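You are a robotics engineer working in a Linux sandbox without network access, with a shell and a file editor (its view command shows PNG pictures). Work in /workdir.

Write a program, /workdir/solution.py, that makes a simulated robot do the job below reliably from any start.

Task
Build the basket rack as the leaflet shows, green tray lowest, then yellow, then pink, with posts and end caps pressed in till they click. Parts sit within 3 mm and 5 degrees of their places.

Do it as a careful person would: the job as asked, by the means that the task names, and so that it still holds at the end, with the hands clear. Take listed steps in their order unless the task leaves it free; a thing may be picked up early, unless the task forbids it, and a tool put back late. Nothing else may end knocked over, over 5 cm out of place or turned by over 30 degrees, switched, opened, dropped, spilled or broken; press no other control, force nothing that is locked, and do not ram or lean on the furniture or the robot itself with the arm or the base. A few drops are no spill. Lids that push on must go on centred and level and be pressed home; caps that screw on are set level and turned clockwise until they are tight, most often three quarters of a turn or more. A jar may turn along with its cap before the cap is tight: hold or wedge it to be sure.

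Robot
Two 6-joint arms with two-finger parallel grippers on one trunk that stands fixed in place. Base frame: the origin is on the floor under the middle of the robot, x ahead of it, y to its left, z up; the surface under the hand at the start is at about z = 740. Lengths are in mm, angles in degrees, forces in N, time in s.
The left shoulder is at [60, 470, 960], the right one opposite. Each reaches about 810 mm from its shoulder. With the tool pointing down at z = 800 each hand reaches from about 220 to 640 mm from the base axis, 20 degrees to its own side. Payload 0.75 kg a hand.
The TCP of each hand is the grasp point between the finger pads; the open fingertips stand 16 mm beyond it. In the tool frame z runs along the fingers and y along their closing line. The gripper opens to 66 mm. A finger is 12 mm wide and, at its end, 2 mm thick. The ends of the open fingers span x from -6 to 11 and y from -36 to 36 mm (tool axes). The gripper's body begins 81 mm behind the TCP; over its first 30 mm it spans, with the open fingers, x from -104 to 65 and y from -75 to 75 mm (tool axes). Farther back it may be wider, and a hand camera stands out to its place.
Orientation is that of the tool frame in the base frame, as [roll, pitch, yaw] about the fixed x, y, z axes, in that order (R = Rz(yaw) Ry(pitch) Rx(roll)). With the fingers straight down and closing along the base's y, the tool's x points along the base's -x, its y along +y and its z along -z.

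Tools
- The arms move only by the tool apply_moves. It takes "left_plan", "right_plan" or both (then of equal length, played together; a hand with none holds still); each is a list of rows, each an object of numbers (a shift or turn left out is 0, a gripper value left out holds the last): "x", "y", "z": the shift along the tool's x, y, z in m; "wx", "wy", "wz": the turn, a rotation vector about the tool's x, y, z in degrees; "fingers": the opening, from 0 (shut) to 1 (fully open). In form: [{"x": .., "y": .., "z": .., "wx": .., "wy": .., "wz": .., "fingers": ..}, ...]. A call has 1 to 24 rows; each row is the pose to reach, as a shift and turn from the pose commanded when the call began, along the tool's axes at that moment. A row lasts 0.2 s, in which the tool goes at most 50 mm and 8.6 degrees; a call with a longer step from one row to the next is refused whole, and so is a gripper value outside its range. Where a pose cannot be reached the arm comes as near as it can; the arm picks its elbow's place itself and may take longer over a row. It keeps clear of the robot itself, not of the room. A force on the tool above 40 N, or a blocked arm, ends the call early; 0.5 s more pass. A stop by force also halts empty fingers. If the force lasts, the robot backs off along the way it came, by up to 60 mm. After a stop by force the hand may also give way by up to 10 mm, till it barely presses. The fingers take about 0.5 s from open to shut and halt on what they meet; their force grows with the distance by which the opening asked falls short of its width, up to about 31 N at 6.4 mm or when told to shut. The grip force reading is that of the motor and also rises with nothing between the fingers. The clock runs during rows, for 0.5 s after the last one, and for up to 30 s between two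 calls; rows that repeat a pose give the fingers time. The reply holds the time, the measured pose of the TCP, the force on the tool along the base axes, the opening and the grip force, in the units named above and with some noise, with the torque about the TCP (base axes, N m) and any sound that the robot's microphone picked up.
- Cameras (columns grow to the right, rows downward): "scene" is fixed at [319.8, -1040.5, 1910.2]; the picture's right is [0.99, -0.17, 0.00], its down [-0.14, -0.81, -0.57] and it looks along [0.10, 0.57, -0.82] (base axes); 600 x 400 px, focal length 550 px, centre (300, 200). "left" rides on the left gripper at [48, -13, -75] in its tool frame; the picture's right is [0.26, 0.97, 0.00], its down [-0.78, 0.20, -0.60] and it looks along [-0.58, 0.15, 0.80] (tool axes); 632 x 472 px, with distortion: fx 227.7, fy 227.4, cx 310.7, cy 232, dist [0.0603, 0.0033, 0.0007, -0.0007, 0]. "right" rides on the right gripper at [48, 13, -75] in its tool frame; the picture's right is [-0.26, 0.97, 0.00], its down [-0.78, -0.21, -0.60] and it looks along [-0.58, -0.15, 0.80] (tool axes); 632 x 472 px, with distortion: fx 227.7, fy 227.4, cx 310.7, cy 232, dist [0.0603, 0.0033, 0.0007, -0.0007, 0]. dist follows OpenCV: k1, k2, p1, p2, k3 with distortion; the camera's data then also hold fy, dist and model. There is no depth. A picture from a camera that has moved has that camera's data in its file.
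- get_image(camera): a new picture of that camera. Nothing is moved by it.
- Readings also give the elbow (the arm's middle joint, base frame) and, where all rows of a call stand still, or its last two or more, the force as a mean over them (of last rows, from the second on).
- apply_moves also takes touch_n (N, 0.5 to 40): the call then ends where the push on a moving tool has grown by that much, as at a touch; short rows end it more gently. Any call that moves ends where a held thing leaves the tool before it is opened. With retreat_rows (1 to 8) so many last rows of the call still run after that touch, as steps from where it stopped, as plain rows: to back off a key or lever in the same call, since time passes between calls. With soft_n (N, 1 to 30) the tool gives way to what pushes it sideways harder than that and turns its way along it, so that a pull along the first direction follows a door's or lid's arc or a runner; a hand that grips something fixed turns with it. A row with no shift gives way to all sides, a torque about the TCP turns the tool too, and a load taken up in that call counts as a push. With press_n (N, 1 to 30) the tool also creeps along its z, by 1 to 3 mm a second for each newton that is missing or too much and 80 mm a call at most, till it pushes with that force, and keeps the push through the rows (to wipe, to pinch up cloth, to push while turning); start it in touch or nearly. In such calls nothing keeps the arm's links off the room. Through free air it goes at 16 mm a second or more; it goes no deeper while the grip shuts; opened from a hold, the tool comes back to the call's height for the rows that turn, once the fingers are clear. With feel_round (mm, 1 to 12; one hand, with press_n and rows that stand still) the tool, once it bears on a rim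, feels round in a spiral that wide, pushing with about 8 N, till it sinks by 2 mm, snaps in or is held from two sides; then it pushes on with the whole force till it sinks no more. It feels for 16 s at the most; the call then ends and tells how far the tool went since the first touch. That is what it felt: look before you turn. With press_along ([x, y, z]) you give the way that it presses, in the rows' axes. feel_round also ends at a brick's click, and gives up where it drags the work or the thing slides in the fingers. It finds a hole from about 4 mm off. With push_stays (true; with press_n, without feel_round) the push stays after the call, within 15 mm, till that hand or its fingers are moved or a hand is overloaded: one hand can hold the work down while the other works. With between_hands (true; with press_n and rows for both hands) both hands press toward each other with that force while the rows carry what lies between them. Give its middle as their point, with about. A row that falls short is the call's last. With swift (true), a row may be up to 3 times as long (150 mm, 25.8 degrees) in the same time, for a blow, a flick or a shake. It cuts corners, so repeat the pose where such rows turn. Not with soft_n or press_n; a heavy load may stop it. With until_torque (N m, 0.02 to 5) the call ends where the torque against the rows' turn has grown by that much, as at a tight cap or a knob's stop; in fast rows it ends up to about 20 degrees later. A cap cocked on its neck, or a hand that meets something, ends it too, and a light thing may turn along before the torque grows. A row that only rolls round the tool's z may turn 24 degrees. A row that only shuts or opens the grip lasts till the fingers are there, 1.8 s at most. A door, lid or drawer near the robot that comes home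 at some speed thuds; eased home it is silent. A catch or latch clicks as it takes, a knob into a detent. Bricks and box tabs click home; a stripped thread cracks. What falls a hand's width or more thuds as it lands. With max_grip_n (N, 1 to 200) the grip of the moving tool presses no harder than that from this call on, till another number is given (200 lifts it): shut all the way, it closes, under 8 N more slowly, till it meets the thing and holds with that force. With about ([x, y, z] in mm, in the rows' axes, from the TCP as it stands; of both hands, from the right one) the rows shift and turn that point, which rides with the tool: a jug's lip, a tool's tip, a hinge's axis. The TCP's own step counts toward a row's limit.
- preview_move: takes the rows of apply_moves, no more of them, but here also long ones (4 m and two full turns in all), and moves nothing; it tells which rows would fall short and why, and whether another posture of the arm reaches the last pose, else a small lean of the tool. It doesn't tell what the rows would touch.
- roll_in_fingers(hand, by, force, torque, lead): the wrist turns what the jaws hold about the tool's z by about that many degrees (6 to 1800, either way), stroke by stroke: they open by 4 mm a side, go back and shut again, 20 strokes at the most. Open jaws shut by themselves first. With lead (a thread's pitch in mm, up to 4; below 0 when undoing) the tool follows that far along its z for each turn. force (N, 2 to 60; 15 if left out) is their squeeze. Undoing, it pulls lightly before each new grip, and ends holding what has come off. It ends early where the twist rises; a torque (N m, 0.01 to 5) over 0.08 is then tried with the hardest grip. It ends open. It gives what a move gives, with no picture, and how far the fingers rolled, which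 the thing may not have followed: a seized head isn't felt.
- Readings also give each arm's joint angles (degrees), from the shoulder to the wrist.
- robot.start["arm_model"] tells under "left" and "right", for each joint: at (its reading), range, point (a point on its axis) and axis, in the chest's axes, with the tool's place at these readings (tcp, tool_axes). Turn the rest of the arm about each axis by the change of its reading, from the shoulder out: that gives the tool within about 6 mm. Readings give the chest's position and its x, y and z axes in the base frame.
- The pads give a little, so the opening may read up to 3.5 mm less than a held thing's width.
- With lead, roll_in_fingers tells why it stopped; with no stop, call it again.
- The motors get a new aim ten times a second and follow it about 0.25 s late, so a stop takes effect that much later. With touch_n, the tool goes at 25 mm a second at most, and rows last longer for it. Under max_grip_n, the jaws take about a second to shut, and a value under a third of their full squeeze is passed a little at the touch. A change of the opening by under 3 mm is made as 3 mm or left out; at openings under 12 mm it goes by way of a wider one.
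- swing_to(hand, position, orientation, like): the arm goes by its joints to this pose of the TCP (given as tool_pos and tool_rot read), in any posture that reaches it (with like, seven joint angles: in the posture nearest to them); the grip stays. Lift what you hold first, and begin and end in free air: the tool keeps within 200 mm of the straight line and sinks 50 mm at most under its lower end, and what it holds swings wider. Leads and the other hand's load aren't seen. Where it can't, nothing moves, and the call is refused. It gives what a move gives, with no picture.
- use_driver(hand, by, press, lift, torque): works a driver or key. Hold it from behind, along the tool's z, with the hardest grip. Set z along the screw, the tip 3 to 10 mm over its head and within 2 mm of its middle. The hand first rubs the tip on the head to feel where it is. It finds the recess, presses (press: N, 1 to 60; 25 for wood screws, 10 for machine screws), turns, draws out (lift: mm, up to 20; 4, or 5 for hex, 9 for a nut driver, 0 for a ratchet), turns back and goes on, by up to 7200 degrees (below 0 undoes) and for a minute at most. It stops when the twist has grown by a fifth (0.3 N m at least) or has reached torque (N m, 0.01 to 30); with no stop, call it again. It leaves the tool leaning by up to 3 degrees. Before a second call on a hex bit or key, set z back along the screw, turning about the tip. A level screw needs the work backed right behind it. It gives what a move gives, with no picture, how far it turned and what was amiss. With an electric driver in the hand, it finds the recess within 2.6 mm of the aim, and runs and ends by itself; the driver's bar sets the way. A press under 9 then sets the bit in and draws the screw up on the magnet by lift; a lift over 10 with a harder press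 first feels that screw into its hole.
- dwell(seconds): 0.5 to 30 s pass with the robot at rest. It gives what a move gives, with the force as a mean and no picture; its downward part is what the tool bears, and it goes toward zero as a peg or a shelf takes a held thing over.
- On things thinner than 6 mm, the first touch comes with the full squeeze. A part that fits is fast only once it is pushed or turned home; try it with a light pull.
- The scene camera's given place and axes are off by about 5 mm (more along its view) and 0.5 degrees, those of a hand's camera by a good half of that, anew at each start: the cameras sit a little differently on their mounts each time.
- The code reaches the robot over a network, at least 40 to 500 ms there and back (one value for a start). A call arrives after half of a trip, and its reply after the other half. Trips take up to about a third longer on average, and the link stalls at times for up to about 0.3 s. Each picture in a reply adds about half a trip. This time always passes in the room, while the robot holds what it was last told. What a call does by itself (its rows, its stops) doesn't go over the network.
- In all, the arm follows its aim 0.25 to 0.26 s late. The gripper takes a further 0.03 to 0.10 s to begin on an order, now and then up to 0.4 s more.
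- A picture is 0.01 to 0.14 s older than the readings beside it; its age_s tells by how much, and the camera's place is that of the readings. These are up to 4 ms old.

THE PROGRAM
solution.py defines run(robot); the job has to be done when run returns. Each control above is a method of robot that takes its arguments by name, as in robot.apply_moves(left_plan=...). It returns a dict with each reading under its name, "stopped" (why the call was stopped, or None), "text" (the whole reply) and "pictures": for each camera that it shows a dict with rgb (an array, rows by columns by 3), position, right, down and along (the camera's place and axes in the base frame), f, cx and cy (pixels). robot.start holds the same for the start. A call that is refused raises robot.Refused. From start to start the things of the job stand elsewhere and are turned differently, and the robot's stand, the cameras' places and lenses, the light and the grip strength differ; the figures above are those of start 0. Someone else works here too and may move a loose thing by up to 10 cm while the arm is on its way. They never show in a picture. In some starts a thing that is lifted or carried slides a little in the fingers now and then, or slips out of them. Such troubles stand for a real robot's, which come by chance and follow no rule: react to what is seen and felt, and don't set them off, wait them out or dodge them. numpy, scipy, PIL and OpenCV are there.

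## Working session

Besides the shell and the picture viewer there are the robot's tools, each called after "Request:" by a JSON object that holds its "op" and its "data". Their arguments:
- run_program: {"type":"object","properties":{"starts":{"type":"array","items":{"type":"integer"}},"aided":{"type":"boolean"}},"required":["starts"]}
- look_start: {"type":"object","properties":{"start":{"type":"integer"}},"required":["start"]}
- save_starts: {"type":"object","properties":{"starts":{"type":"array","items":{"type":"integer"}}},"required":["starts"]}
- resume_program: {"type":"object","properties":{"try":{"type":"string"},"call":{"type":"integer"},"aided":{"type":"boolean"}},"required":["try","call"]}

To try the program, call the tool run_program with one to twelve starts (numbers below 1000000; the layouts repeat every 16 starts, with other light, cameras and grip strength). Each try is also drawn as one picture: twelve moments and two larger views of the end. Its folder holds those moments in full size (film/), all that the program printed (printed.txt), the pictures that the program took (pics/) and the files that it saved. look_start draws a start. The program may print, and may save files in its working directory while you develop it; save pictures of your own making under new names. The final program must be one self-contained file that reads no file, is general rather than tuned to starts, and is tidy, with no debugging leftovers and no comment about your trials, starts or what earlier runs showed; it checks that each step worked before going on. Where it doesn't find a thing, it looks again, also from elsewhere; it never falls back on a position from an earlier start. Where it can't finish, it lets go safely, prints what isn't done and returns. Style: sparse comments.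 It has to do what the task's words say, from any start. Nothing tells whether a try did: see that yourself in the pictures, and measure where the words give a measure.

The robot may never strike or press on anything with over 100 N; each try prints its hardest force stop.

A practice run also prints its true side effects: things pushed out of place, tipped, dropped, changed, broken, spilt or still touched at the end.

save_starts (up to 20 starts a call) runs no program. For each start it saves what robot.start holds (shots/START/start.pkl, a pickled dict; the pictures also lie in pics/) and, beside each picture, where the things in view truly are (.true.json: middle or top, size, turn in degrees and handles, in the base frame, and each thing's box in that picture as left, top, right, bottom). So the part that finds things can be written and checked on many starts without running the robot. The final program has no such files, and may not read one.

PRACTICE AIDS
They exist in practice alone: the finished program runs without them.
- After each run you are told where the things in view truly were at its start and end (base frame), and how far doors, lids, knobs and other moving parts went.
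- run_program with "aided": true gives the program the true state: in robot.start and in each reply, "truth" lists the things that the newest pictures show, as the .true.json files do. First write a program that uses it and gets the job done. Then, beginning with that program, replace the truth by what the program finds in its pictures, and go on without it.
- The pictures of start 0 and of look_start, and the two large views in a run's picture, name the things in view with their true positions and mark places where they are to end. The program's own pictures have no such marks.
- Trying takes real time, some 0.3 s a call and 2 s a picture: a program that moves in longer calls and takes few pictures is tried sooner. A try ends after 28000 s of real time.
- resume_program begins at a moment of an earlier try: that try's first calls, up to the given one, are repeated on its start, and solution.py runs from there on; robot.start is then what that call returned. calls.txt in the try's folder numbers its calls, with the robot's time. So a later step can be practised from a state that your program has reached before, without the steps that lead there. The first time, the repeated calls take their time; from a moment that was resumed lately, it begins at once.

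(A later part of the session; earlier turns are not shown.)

View /workdir/runs/034_start28/film.png

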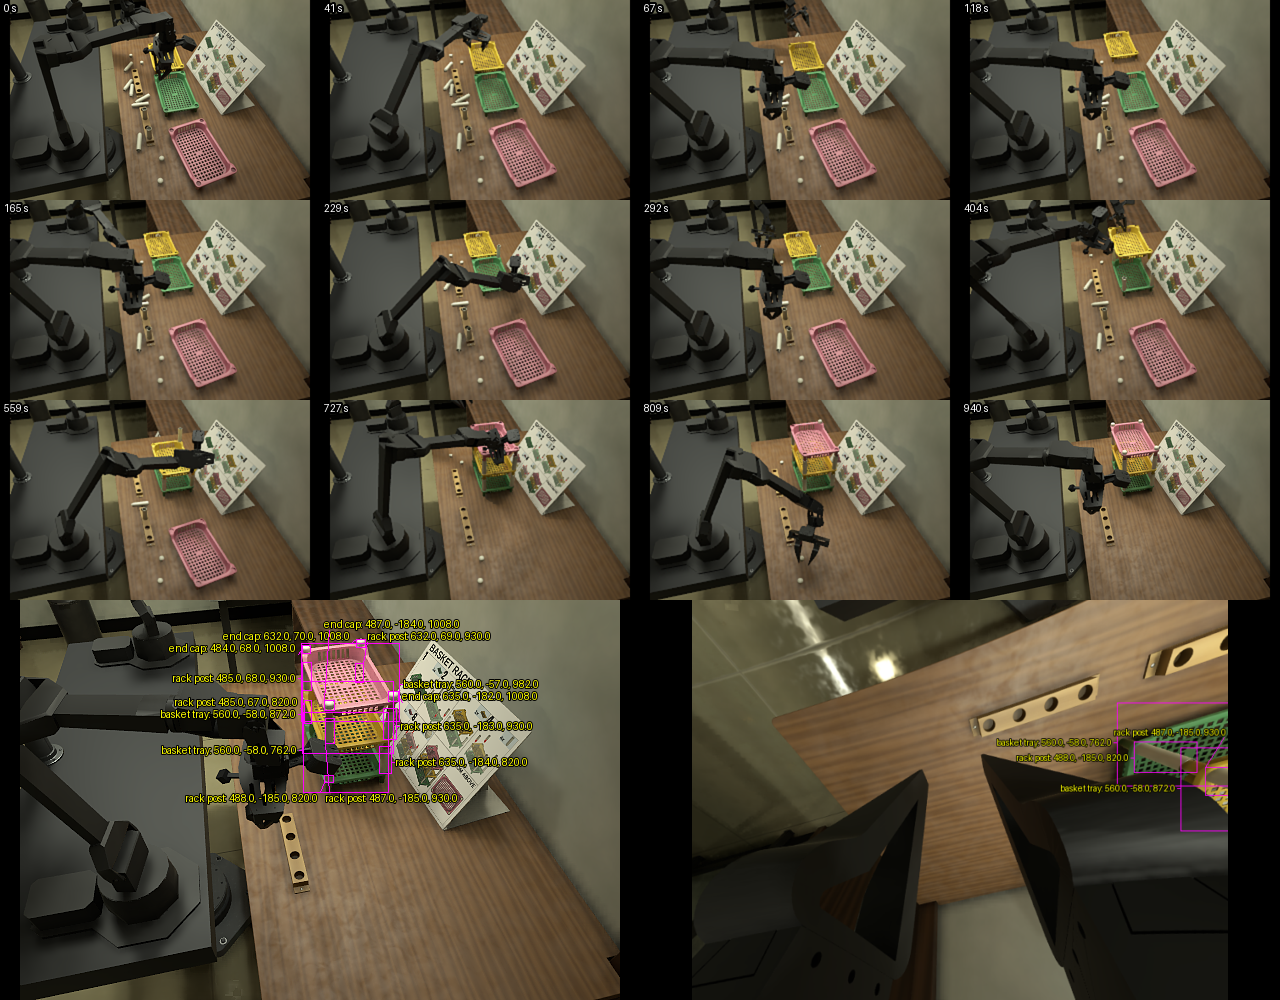

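Request:
{"op": "run_program", "data": {"starts": [33,34,35,36,37]}}

```text
start 33: the program ran to its end; ended at 845 s after 527 calls; force stops 0; side effects: none; picture: runs/035_start33/film.png
truly, at the start (base frame, mm): basket tray middle [542.0, -198.0, 762.0], turned -93.0 degrees; basket tray middle [611.0, 129.0, 762.0], turned -73.0 degrees; basket tray middle [511.0, -537.0, 762.0], turned -90.0 degrees; rack post middle [350.0, 87.0, 751.0], turned 87.0 degrees; rack post middle [362.0, -33.0, 786.0], turned -90.0 degrees; rack post middle [362.0, -88.0, 786.0], turned -90.0 degrees; rack post middle [353.0, -201.0, 750.0], turned -114.0 degrees; rack post middle [350.0, -233.0, 750.0], turned 86.0 degrees; rack post middle [362.0, -333.0, 786.0], turned -90.0 degrees; rack post middle [362.0, -388.0, 786.0], turned -90.0 degrees; rack post middle [362.0, -443.0, 786.0], turned -90.0 degrees; end cap middle [448.0, 115.0, 750.0], turned -87.0 degrees; end cap middle [457.0, 69.0, 750.0], turned -102.0 degrees; end cap middle [299.0, -371.0, 750.0], turned 66.0 degrees; end cap middle [365.0, -593.0, 750.0], turned 103.0 degrees; leaflet middle [786.0, -278.0, 873.0], turned -99.0 degrees
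truly, at the end (base frame, mm): basket tray middle [512.0, -110.0, 762.0], turned -91.0 degrees; basket tray middle [512.0, -111.0, 872.0], turned -91.0 degrees; basket tray middle [513.0, -112.0, 982.0], turned -91.0 degrees; rack post middle [588.0, 15.0, 820.0], turned -13.0 degrees; rack post middle [440.0, 17.0, 820.0], turned -90.0 degrees; rack post middle [588.0, 14.0, 930.0], turned -114.0 degrees; rack post middle [584.0, -238.0, 930.0], turned 141.0 degrees; rack post middle [437.0, -236.0, 930.0], turned -10.0 degrees; rack post middle [440.0, 16.0, 930.0], turned 161.0 degrees; rack post middle [437.0, -236.0, 820.0], turned -129.0 degrees; rack post middle [584.0, -238.0, 820.0], turned -124.0 degrees; end cap middle [588.0, 13.0, 1008.0], turned 3.0 degrees; end cap middle [440.0, 15.0, 1008.0], turned 17.0 degrees; end cap middle [437.0, -237.0, 1008.0], turned 155.0 degrees; end cap middle [585.0, -239.0, 1008.0], turned 29.0 degrees
Trouble: the socket is not where it was
The rack is built: all posts and end caps have clicked.

start 34: the program ran to its end; ended at 902 s after 519 calls; force stops 0; side effects: none; picture: runs/035_start34/film.png
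truly, at the start (base frame, mm): basket tray middle [592.0, -204.0, 762.0], turned -94.0 degrees; basket tray middle [585.0, 152.0, 762.0], turned -85.0 degrees; basket tray middle [621.0, -520.0, 762.0], turned 5.0 degrees; rack post middle [412.0, 72.0, 786.0], turned -90.0 degrees; rack post middle [412.0, 17.0, 786.0], turned -90.0 degrees; rack post middle [412.0, -38.0, 786.0], turned -90.0 degrees; rack post middle [423.0, -162.0, 751.0], turned -175.0 degrees; rack post middle [452.0, -232.0, 751.0], turned -83.0 degrees; rack post middle [412.0, -283.0, 786.0], turned -90.0 degrees; rack post middle [412.0, -338.0, 786.0], turned -90.0 degrees; rack post middle [337.0, -310.0, 751.0], turned 81.0 degrees; end cap middle [339.0, 76.0, 750.0], turned 170.0 degrees; end cap middle [508.0, -26.0, 750.0], turned -120.0 degrees; end cap middle [438.0, -453.0, 750.0], turned -109.0 degrees; end cap middle [385.0, -510.0, 750.0], turned -43.0 degrees
truly, at the end (base frame, mm): basket tray middle [569.0, -15.0, 762.0], turned -87.0 degrees; basket tray middle [569.0, -14.0, 872.0], turned -86.0 degrees; basket tray middle [569.0, -14.0, 982.0], turned 94.0 degrees; rack post middle [635.0, 116.0, 820.0], turned -117.0 degrees; rack post middle [487.0, 107.0, 820.0], turned -89.0 degrees; rack post middle [635.0, 117.0, 930.0], turned -120.0 degrees; rack post middle [503.0, -144.0, 930.0], turned -71.0 degrees; rack post middle [487.0, 108.0, 930.0], turned -172.0 degrees; rack post middle [502.0, -145.0, 820.0], turned -100.0 degrees; rack post middle [650.0, -136.0, 820.0], turned -180.0 degrees; rack post middle [650.0, -135.0, 930.0], turned 180.0 degrees; end cap middle [634.0, 117.0, 1008.0], turned -100.0 degrees; end cap middle [650.0, -135.0, 1008.0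], turned 37.0 degrees; end cap middle [487.0, 108.0, 1008.0], turned -83.0 degrees
The rack is built: all posts and end caps have clicked.

start 35: the program ran to its end; ended at 852 s after 556 calls; force stops 0; side effects: none; picture: runs/035_start35/film.png
truly, at the start (base frame, mm): basket tray middle [577.0, -162.0, 762.0], turned -89.0 degrees; basket tray middle [703.0, 163.0, 762.0], turned -100.0 degrees; basket tray middle [577.0, -464.0, 762.0], turned -88.0 degrees; rack post middle [412.0, 72.0, 786.0], turned -90.0 degrees; rack post middle [412.0, 17.0, 786.0], turned -90.0 degrees; rack post middle [370.0, -75.0, 751.0], turned 71.0 degrees; rack post middle [414.0, -154.0, 751.0], turned -110.0 degrees; rack post middle [461.0, -189.0, 751.0], turned 68.0 degrees; rack post middle [412.0, -283.0, 786.0], turned -90.0 degrees; rack post middle [412.0, -338.0, 786.0], turned -90.0 degrees; rack post middle [347.0, -376.0, 751.0], turned 108.0 degrees; end cap middle [413.0, 175.0, 750.0], turned -111.0 degrees; end cap middle [385.0, 125.0, 750.0], turned 23.0 degrees; end cap middle [515.0, -657.0, 750.0], turned -62.0 degrees; end cap middle [332.0, -593.0, 750.0], turned 164.0 degrees
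truly, at the end (base frame, mm): basket tray middle [581.0, -9.0, 762.0], turned -86.0 degrees; basket tray middle [581.0, -8.0, 872.0], turned -86.0 degrees; basket tray middle [582.0, -7.0, 982.0], turned -86.0 degrees; rack post middle [500.0, 112.0, 820.0], turned -82.0 degrees; rack post middle [516.0, -139.0, 930.0], turned 108.0 degrees; rack post middle [500.0, 113.0, 930.0], turned -162.0 degrees; rack post middle [663.0, -129.0, 930.0], turned 161.0 degrees; rack post middle [516.0, -140.0, 820.0], turned -171.0 degrees; rack post middle [663.0, -130.0, 820.0], turned -176.0 degrees; end cap middle [647.0, 123.0, 1008.0], turned -37.0 degrees; end cap middle [500.0, 114.0, 1008.0], turned 127.0 degrees; end cap middle [664.0, -129.0, 1008.0], turned -82.0 degrees
Trouble: the yellow tray is not where it was
The rack is built: all posts and end caps have clicked.

start 36: the program ran to its end; ended at 2417 s after 1313 calls; force stops 0; side effects: none; picture: runs/035_start36/film.png
truly, at the start (base frame, mm): basket tray middle [610.0, -161.0, 762.0], turned -85.0 degrees; basket tray middle [617.0, 178.0, 762.0], turned -82.0 degrees; basket tray middle [631.0, -549.0, 762.0], turned 95.0 degrees; rack post middle [483.0, 65.0, 751.0], turned 89.0 degrees; rack post middle [412.0, 17.0, 786.0], turned -90.0 degrees; rack post middle [412.0, -38.0, 786.0], turned -90.0 degrees; rack post middle [468.0, -182.0, 751.0], turned -93.0 degrees; rack post middle [415.0, -139.0, 750.0], turned -106.0 degrees; rack post middle [359.0, -249.0, 751.0], turned 65.0 degrees; rack post middle [412.0, -338.0, 786.0], turned -90.0 degrees; rack post middle [445.0, -463.0, 751.0], turned 27.0 degrees; end cap middle [370.0, 142.0, 750.0], turned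 -80.0 degrees; end cap middle [438.0, 147.0, 750.0], turned -99.0 degrees; end cap middle [451.0, -575.0, 750.0], turned -51.0 degrees; end cap middle [374.0, -619.0, 750.0], turned -81.0 degrees
truly, at the end (base frame, mm): basket tray middle [610.0, -22.0, 762.0], turned -97.0 degrees; basket tray middle [610.0, -21.0, 872.0], turned -97.0 degrees; basket tray middle [610.0, -21.0, 982.0], turned 83.0 degrees; rack post middle [668.0, -156.0, 820.0], turned 150.0 degrees; rack post middle [698.0, 95.0, 820.0], turned -100.0 degrees; rack post middle [551.0, 112.0, 820.0], turned -90.0 degrees; rack post middle [521.0, -138.0, 930.0], turned 146.0 degrees; rack post middle [552.0, 113.0, 930.0], turned -60.0 degrees; rack post middle [698.0, 95.0, 930.0], turned 180.0 degrees; rack post middle [521.0, -138.0, 820.0], turned 46.0 degrees; rack post middle [668.0, -156.0, 930.0], turned -110.0 degrees; end cap middle [546.0, 339.0, 750.0], turned -89.0 degrees; end cap middle [485.0, 259.0, 750.0], turned -89.0 degrees; end cap middle [451.0, -575.0, 750.0], turned -51.0 degrees; end cap middle [374.0, -619.0, 750.0], turned -81.0 degrees
Trouble: the yellow tray is not where it was
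Not done: the pink tray lacks 4 of its end caps.

start 37: the program ran to its end; ended at 739 s after 499 calls; force stops 0; side effects: none; picture: runs/035_start37/film.png
truly, at the start (base frame, mm): basket tray middle [594.0, -180.0, 762.0], turned -90.0 degrees; basket tray middle [598.0, 138.0, 762.0], turned -92.0 degrees; basket tray middle [583.0, -493.0, 762.0], turned -89.0 degrees; rack post middle [412.0, 72.0, 786.0], turned -90.0 degrees; rack post middle [412.0, 17.0, 786.0], turned -90.0 degrees; rack post middle [412.0, -38.0, 786.0], turned -90.0 degrees; rack post middle [410.0, -172.0, 750.0], turned 54.0 degrees; rack post middle [412.0, -228.0, 786.0], turned -90.0 degrees; rack post middle [412.0, -283.0, 786.0], turned -90.0 degrees; rack post middle [412.0, -338.0, 786.0], turned -90.0 degrees; rack post middle [436.0, -444.0, 751.0], turned -117.0 degrees; end cap middle [333.0, 197.0, 750.0], turned -82.0 degrees; end cap middle [348.0, -31.0, 750.0], turned 169.0 degrees; end cap middle [373.0, -488.0, 750.0], turned -173.0 degrees; end cap middle [449.0, -603.0, 750.0], turned 84.0 degrees
truly, at the end (base frame, mm): basket tray middle [558.0, -14.0, 762.0], turned -88.0 degrees; basket tray middle [557.0, -13.0, 872.0], turned -88.0 degrees; basket tray middle [557.0, -13.0, 982.0], turned -88.0 degrees; rack post middle [628.0, 115.0, 820.0], turned -152.0 degrees; rack post middle [480.0, 110.0, 820.0], turned -90.0 degrees; rack post middle [627.0, 115.0, 930.0], turned -130.0 degrees; rack post middle [488.0, -141.0, 930.0], turned 60.0 degrees; rack post middle [635.0, -137.0, 930.0], turned -29.0 degrees; rack post middle [488.0, -142.0, 820.0], turned 177.0 degrees; rack post middle [635.0, -138.0, 820.0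], turned -151.0 degrees; rack post middle [480.0, 111.0, 930.0], turned -101.0 degrees; end cap middle [627.0, 115.0, 1008.0], turned 7.0 degrees; end cap middle [479.0, 111.0, 1008.0], turned 168.0 degrees; end cap middle [487.0, -141.0, 1008.0], turned 97.0 degrees; end cap middle [634.0, -137.0, 1008.0], turned -157.0 degrees
Trouble: the yellow tray is not where it was
The rack is built: all posts and end caps have clicked.
```

```bash
cd /workdir; ls; ls runs | tail -15; ls runs/035_start36; cat runs/035_start36/printed.txt; wc -l dev/*.py
```

```text
__pycache__
dev
pics
runs
shots
solution.py
start0
v
033_start23
033_start24
033_start25
033_start26
033_start27
034_start28
034_start29
034_start30
034_start31
034_start32
035_start33
035_start34
035_start35
035_start36
035_start37
calls.txt
film
film.png
pics
printed.txt
solution.py
Trouble: the yellow tray is not where it was
Not done: the pink tray lacks 4 of its end caps.
    34 dev/all.py
    37 dev/base.py
    27 dev/c1.py
    27 dev/cal0.py
    20 dev/caldata.py
   147 dev/core.py
   107 dev/core_old.py
   127 dev/core_old2.py
    77 dev/dbg.py
    11 dev/e1.py
    12 dev/e10.py
     7 dev/e11.py
    20 dev/e12.py
    15 dev/e2.py
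    12 dev/e3.py
    18 dev/e4.py
    38 dev/e5.py
    22 dev/e6.py
    54 dev/e7.py
    29 dev/e8.py
    43 dev/e9.py
     5 dev/ed.py
  2652 dev/final.py
  2652 dev/final_034.py
   109 dev/find.py
    13 dev/fitlag.py
  1265 dev/good_024.py
  1398 dev/good_030.py
  1425 dev/good_033.py
    90 dev/grid.py
   437 dev/job.py
   328 dev/job_old.py
    21 dev/kin.py
    52 dev/lib0.py
    22 dev/mkworld.py
    17 dev/mont.py
     8 dev/mv.py
    15 dev/off.py
   207 dev/plan.py
    15 dev/pv.py
    25 dev/replay.py
    54 dev/rev.py
    13 dev/s1.py
    17 dev/s2.py
     6 dev/t1.py
    27 dev/t2.py
    20 dev/t3.py
    14 dev/t4.py
    34 dev/t5.py
    25 dev/t6.py
   164 dev/tidy.py
    48 dev/vis.py
   220 dev/world.py
    68 dev/x1.py
    32 dev/x2.py
 12382 total
```

```bash
cd /workdir; cat dev/world.py
```

```text
'# What to do next'
COLOURS=('green','yellow','pink'); DECK=slab(np.zeros(3),np.eye(3),[-100,0,700],[264,720,136],-10)
def rect_gap(t,P,half=(140,88)):
    u,v=local(t,P[...,0],P[...,1]); return np.hypot(np.maximum(abs(u)-half[0],0),np.maximum(abs(v)-half[1],0))
def rect_edge(t,half=(140,88)): return block([-half[0],-half[1]],half,15)@Rz(t[2])[:2,:2].T+t[:2]
def over(x,a,scale): return max(0,(x-a)/scale)**2
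def spans(P): return np.array([np.hypot(*(P[...,:2]-SH[h][:2]).T) for h in SH])
class World:
    """What is known of the things on the table, and the choice of the next move."""
    def __init__(s,arms):
        s.arms=arms; s.trays={}; s.loose=[]; s.seated=set(); s.top=0; s.holders=[]; s.leaflet=None; s.edges=None; s.site=None
    @property
    def rack(s): return plan_of(*s.trays[COLOURS[s.top]])
    @property
    def kind(s): return 'cap' if s.top==2 else 'post'
    def socket(s,k): p,R=s.trays[COLOURS[s.top]]; return p+R@SOCKETS[k]
    def fitted(s): return [Part('cap' if n==2 else 'post',s.trays[COLOURS[n]][0]+s.trays[COLOURS[n]][1]@SOCKETS[k]-UP*SPIGOT,UP) for n,k in s.seated]
    def vacant(s): return [k for k in range(4) if (s.top,k) not in s.seated]
    def lodger(s,k): return next((p for p in s.loose if p.a[2]>.9 and np.linalg.norm(p.o-s.socket(k))<12),None)
    def place_tray(s,colour,p,R):
        n=COLOURS.index(colour); s.trays[colour]=p,R
        if n<=s.top:
            for i in range(s.top+1):
                if i!=n: s.trays[COLOURS[i]]=flat(plan_of(p,R),p[2]+(i-n)*TIER)
    def room(s,skip=(),tiers=0,extra=()):
        """The things in the way; with tiers, as they will be when the rack has so many trays and their posts."""
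        S=[DECK,*extra]+[slab(*flat(t),[0,0,12],[100,17,12]) for t in s.holders]+[slab(*flat(t),[0,0,1],[115,17,1]) for t in s.holders]
        if s.leaflet is not None:
            p,R=flat(s.leaflet); S+=[slab(p,R@Ry(26),[20,0,148],[20,212,152],-8),slab(p,R,[130,0,60],[75,212,60],-8)]
        trays,seated=s.trays,s.seated
        if tiers: trays={**trays,**{COLOURS[n]:flat(s.site,TABLE+n*TIER) for n in range(tiers)}}; seated=[(n,k) for n in range(min(tiers,2)) for k in range(4)]
        S+=[slab(p,R,c,half) for colour,(p,R) in trays.items() if colour not in skip for c,half in TRAY]
        for n,k in seated:
            p,R=trays[COLOURS[n]]; S.append(solid_of(Part('cap' if n==2 else 'post',p+R@SOCKETS[k]-UP*SPIGOT,UP)))
        S+=[solid_of(p) for p in s.loose if p not in skip and not (tiers>1 and p.kind=='post' and (p.a[2]>.7 or COLOURS[2] in skip))]
        return Room(S)
    def fixed_gap(s,t):
        """Room between a tray at t and the holders, the leaflet and the table's edges."""
        E=rect_edge(t); near,right,left=s.edges
        gaps=[rect_gap(h,E,(115,17)).min() for h in s.holders]+[E[:,0].min()-near,near+680-E[:,0].max(),E[:,1].min()-right+8,left-E[:,1].max()+8]
        if s.leaflet is not None: gaps.append(rect_gap(s.leaflet+np.r_[Rz(s.leaflet[2])[:2,0]*100,0],E,(100,212)).min()-8)
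        return min(gaps)
    def part_gap(s,t,part): return rect_gap(t,part.o+part.a*np.linspace(0,part.long,5)[:,None]).min()-11
    def tray_gap(s,t,other): return rect_gap(t,np.vstack([rect_edge(other),other[:2]])).min()
    def site_cost(s,t):
        p,R=flat(t); rims=spans(p+np.array([[-135,0,0],[135,0,0]])@R.T).min(1)
        cost=sum(over(d,680,25) for d in spans(p+SOCKETS@R.T).min(0))+sum(over(d,630,30) for d in rims)+over(-s.fixed_gap(t),-45,25)+over(t[1]+450,s.edges[2],10)
        cost+=sum(2.5*(g<8)+.4*(g<45) for g in (s.part_gap(t,part) for part in s.loose))
        return cost+sum(2*(s.tray_gap(t,plan_of(*s.trays[c]))<15) for c in COLOURS[1:])
    def choose_site(s):
        sites=[np.array([x,y,-90.]) for x in np.arange(460,700,10) for y in np.arange(-160,120,10)]
        best=min((t for t in sites if s.fixed_gap(t)>12),key=s.site_cost,default=s.rack)
        s.site=best if s.site_cost(best)+2<s.site_cost(s.rack) else s.rack
    def plan_fetch(s,parts,sockets):
        """Cheapest way to take one of the parts straight to one of the sockets: cost, arm, part, grip."""
        ranks=sorted((p for p in s.loose if p.kind==s.kind),key=lambda p:p.c[1]); best=12,None; room=s.room(); seats={}
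        def onward(arm,held):
            key=arm.h,held.o.round().tobytes(),held.a.round(2).tobytes()
            if key not in seats: seats[key]=s.plan_socket(arm,held,sockets,room)[0]
            return seats[key]
        for part in parts:
            for arm in s.arms:
                leftish=(ranks.index(part)+.5)/len(ranks); bias=2*(1-leftish if arm.h=='left' else leftish)
                if np.hypot(*(part.c-SH[arm.h])[:2])>790: continue
                cost,g=plan_grip(arm,s.room([part]),part,lambda held:onward(arm,held),best[0]-bias)
                if g: best=cost+bias,(arm,part,g)
        return best[1]
    def plan_socket(s,arm,held,sockets,room):
        for k in sockets:
            if not held.vague and np.hypot(*(s.socket(k)-SH[arm.h])[:2])<790:
                cost,R,q=plan_seat(arm,room,held,s.socket(k))
                if R is not None: return cost+blindness(arm,held),(k,R,q)
        return np.inf,None
    def far_first(s):
        return sorted(s.vacant(),key=lambda k:-spans(s.socket(k)).min())
    def hemmed_in(s):
        """Parts that no hand could take once the rack stands."""
        return [p for p in s.loose if s.part_gap(s.site,p)<130 and not any(plan_grip(arm,s.room([p],3),p,limit=5)[1] for arm in s.arms)]
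    def plan_lay(s,arm,held,taker,skip=()):
        """A clear spot to lay a held part down where the arm taker, if any, can take it well: cost, tool pose, part."""
        near,right,left=s.edges; room=s.room(skip); later=s.room(skip,3); spots=[]
        for x in np.arange(near+50,near+400,15):
            for y in np.arange(right+80,left-60,20):
                c=np.array([x,y,TABLE+11]); far=max(np.hypot(*(c-SH[a.h])[:2]) for a in (arm,taker or arm)); close=np.hypot(*(c-SH[arm.h])[:2])
                gap=min(room.gap(c[None],80),rect_gap(s.site,c)-50,x-near)
                if far<680 and gap>28: spots.append((over(far,480,100)+over(-close,-380,80)+over(-gap,-80,30),len(spots),c))
        best=np.inf,None; down=np.cross(held.a,[0,1,0]); down=unit(down*np.sign(down[2]))
        for cost,_,c in sorted(spots)[:40]:
            if cost>=best[0]: break
            if held.kind=='cap' and held.a[2]<0: ways=[(R,Part('cap',c-UP*11,UP)) for R in turns(held,UP)[::2]]
            else:
                axes=[Rz(az)[:,0] for az in range(0,360,20)]; own=np.column_stack([held.a,down,np.cross(held.a,down)])
                ways=[(np.column_stack([a,-UP,np.cross(a,-UP)])@own.T,Part(held.kind,c-a*held.long/2,a)) for a in axes]
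            for R,part in ways:
                p=part.o-R@held.o; p[2]=max(p[2],TABLE+1.5-(jaws(21)@R[2]).min()); Q=[arm.solve(t,R) for t in (p,p+UP*60)]
                if any(q is None for q in Q) or np.ptp(Q,axis=0).max()>45: continue
                skin=skin_of(part.kind,part.o,part.a); gap=min(room.gap(skin,40),skin[:,0].min()-near)
                total=cost+strain(Q[0])+arm.regret(p,R)+squeeze(gap-14)+squeeze(room.hand(arm.h,p,R,34)-4)
                if total<best[0] and not taker: best=total,(p,R,part)
                elif total<best[0]:
                    more,g=plan_grip(taker,later,part,limit=min(4,best[0]-total))
                    if g: best=total+more,(p,R,part)
        return best
    def plan_relay(s,parts,taker=None):
        """Cheapest way to lay one of the parts down in a better place: arm, part, grip, taker."""
        best=20,None
        for part in parts:
            for arm in s.arms:
                to=taker or arm; lays={}
                def onward(held):
                    key=round(np.degrees(np.arccos(held.a[2]))),held.a[0]>0
                    if key not in lays: lays[key]=s.plan_lay(arm,held,to,[part])[0]
                    return lays[key]
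                if np.hypot(*(part.c-SH[arm.h])[:2])>790: continue
                cost,g=plan_grip(arm,s.room([part]),part,onward,best[0])
                if g: best=cost,(arm,part,g,to)
        return best[1]
    def plan_nudge(s,parts):
        """Cheapest push with shut fingers that gets one of the parts out of a corner: arm, part, tool pose, stroke."""
        near,right,left=s.edges; whole=s.room(); pushes=[]
        for part in parts:
            if part.kind=='post' and abs(part.a[2])>.7: continue
            room=s.room([part]); skin=skin_of(part.kind,part.o,part.a)*[1,1,0]+UP*(part.c[2]+3)
            space=lambda c:sum(room.gap(c+tube(r,[6],16))>0 for r in range(14,50,5))
            for d,at in push_points(part):
                for stroke in range(15,140,15):
                    x,y,_=part.c+d*(stroke+60)
                    if room.gap(skin+d*stroke)<min(0,room.gap(skin))-2 or x<near or not right<y<left or spans(part.c+d*stroke).min()>700: break
                    gain=space(part.c+d*stroke)
                    if gain>space(part.c)+1: pushes.append((stroke/70+.7*(8-gain),len(pushes),part,room,d*stroke,at))
        best=np.inf,None; turns=[toolR(az,lean,roll) for az in range(0,360,30) for lean in (5,25,43,56) for roll in (0,60,-60,120,-120)]
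        for cost,_,part,room,stroke,at in sorted(pushes):
            if cost>=best[0]: break
            for arm,R in product(s.arms,turns):
                way=push_way(R,at,stroke)
                if arm.solve(way[2],R) is None or whole.hand(arm.h,way[2],R,0)<-1.5: continue
                Q=[arm.solve(p,R) for p in way]
                if any(q is None for q in Q) or np.ptp(Q,axis=0).max()>50: continue
                gap=min([whole.hand(arm.h,p,R,0) for p in way[:3]]+[room.hand(arm.h,p,R,0) for p in [*np.linspace(way[2],way[3],7),way[4]]])
                total=cost+squeeze(gap)+max(map(strain,Q))+arm.regret(way[2],R)
                if total<best[0]: best=total,(arm,part,way,R)
        return best[1]
    def perch(s,colour): return flat(s.site,TABLE+COLOURS.index(colour)*TIER+32)
    def plan_carry(s,colour,goal,start=None,room=None,limit=12):
        """Cheapest way to take a tray to a goal: cost, (arm, grip, goal)."""
        start=start or s.trays[colour]; room=room or s.room([colour]); best=limit,None
        grips=[(1+.4*(abs(lean)>20),RimGrip(side,lean,LOCK)) for side in (0,180) for lean in (20,-20,35,-35)]
        if max(start[0][2],goal[0][2])<TABLE+5:
            grips+=[(.3+abs(along)/100+abs(lean)/100,RimGrip(side,lean,8,along)) for side in (0,90,180,270) for lean in (5,-5,30,-30) for along in (0,40,-40)]
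            grips+=[(1.5+abs(along)/100,RimGrip(side,lean,28,along)) for side in (90,270) for lean in (5,-5) for along in (0,40,-40)]
        options=[]
        for arm in s.arms:
            for extra,grip in grips:
                for end in (goal,(goal[0],goal[1]@Rz(180))):
                    turn=np.linalg.norm(to_rv(start[1].T@end[1]))
                    if turn<(100 if grip.drag else 150): options.append((extra+turn/90,len(options),arm,grip,end))
        for cost,_,arm,grip,end in sorted(options):
            for pose in (start,end):
                if cost<best[0]: cost+=rim_cost(arm,room,grip,pose)
            if cost<best[0]: cost+=haul(arm,room,grip,start,end)[0]
            if cost<best[0]: best=cost,(arm,grip,end)
        return best
    def plan_shift(s,colour):
        """A move of a tray to a clear place from which it can be lifted onto the rack."""
        now=plan_of(*s.trays[colour]); others=[plan_of(*s.trays[c]) for c in COLOURS if c!=colour]+[s.site]; goals=[]
        square=now[2]-(now[2]+180)%180+90
        for yaw in {now[2],square,(now[2]+square)/2}:
            for dx in range(-240,121,15):
                for dy in range(-240,241,15):
                    t=np.array([now[0]+dx,now[1]+dy,yaw]); p,R=flat(t); rim=spans(p+np.array([[-135,0,0],[135,0,0]])@R.T).min()
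                    cost=np.hypot(dx,dy)/150+abs(yaw-square)/60+over(rim,560,40)+over(-rim,-400,40)
                    if cost>8 or np.hypot(dx,dy)<30: continue
                    gap=min(s.fixed_gap(t),*(s.tray_gap(t,o)-4 for o in others))
                    if gap>2: gap=min([gap]+[s.part_gap(t,part) for part in s.loose])
                    if gap>2: goals.append((cost+over(-gap,-35,16),len(goals),t))
        best=np.inf,None; tried=[]; later=s.room([colour],COLOURS.index(colour))
        for cost,_,t in sorted(goals):
            if cost+2>=best[0] or len(tried)>14: break
            if any(np.abs(t-o).max()<25 for o in tried): continue
            tried.append(t); then,onward=s.plan_carry(colour,s.perch(colour),flat(t),later)
            first,move=s.plan_carry(colour,flat(t)) if onward else (0,None)
            if move and cost+first+then<best[0]: best=cost+first+then,move
        return best[1]
    def next_move(s):
        """The next thing to do, as the name of a Job method and its arguments."""
        if s.top==0 and not s.seated:
            if s.site is None: s.choose_site()
            if np.hypot(*(s.site-s.rack)[:2])>15:
                for colour in COLOURS[1:]:
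                    if s.tray_gap(s.site,plan_of(*s.trays[colour]))<10:
                        move=s.plan_shift(colour)
                        if move: return 'take_tray',colour,*move
                move=s.plan_relay([p for p in s.loose if s.part_gap(s.site,p)<6])
                if move: return 'relay',*move
                move=s.plan_carry('green',flat(s.site))[1]
                if move: return 'take_tray','green',*move
        s.site=s.rack; order=s.far_first(); parts=[p for p in s.loose if p.kind==s.kind]; urgent=s.hemmed_in() if s.top<2 else []
        first=[p for p in urgent if p in parts]
        def rescue():
            move=s.plan_relay(urgent)
            if move: return 'relay',*move
            move=s.plan_nudge([p for p in urgent if s.part_gap(s.site,p)<12])
            return move and ('nudge',*move)
        for k in order:
            move=s.lodger(k) and s.plan_fetch([s.lodger(k)],[k])
            if move: return 'fetch',*move,k
        for k in order:
            move=s.plan_fetch(first,[k])
            if not move and len(order)-order.index(k)<=2:
                saving=rescue()
                if saving: return saving
            move=move or s.plan_fetch(parts,[k])
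            if move: return 'fetch',*move,k
            taker=min(s.arms,key=lambda a:np.linalg.norm(s.socket(k)-SH[a.h])); move=s.plan_relay(parts,taker)
            if move: return 'relay',*move
        if order: move=s.plan_nudge(parts); return move and ('nudge',*move)
        saving=rescue()
        if saving: return saving
        colour=COLOURS[s.top+1]; move=s.plan_carry(colour,s.perch(colour))[1] or s.plan_shift(colour)
        return move and ('take_tray',colour,*move)
```

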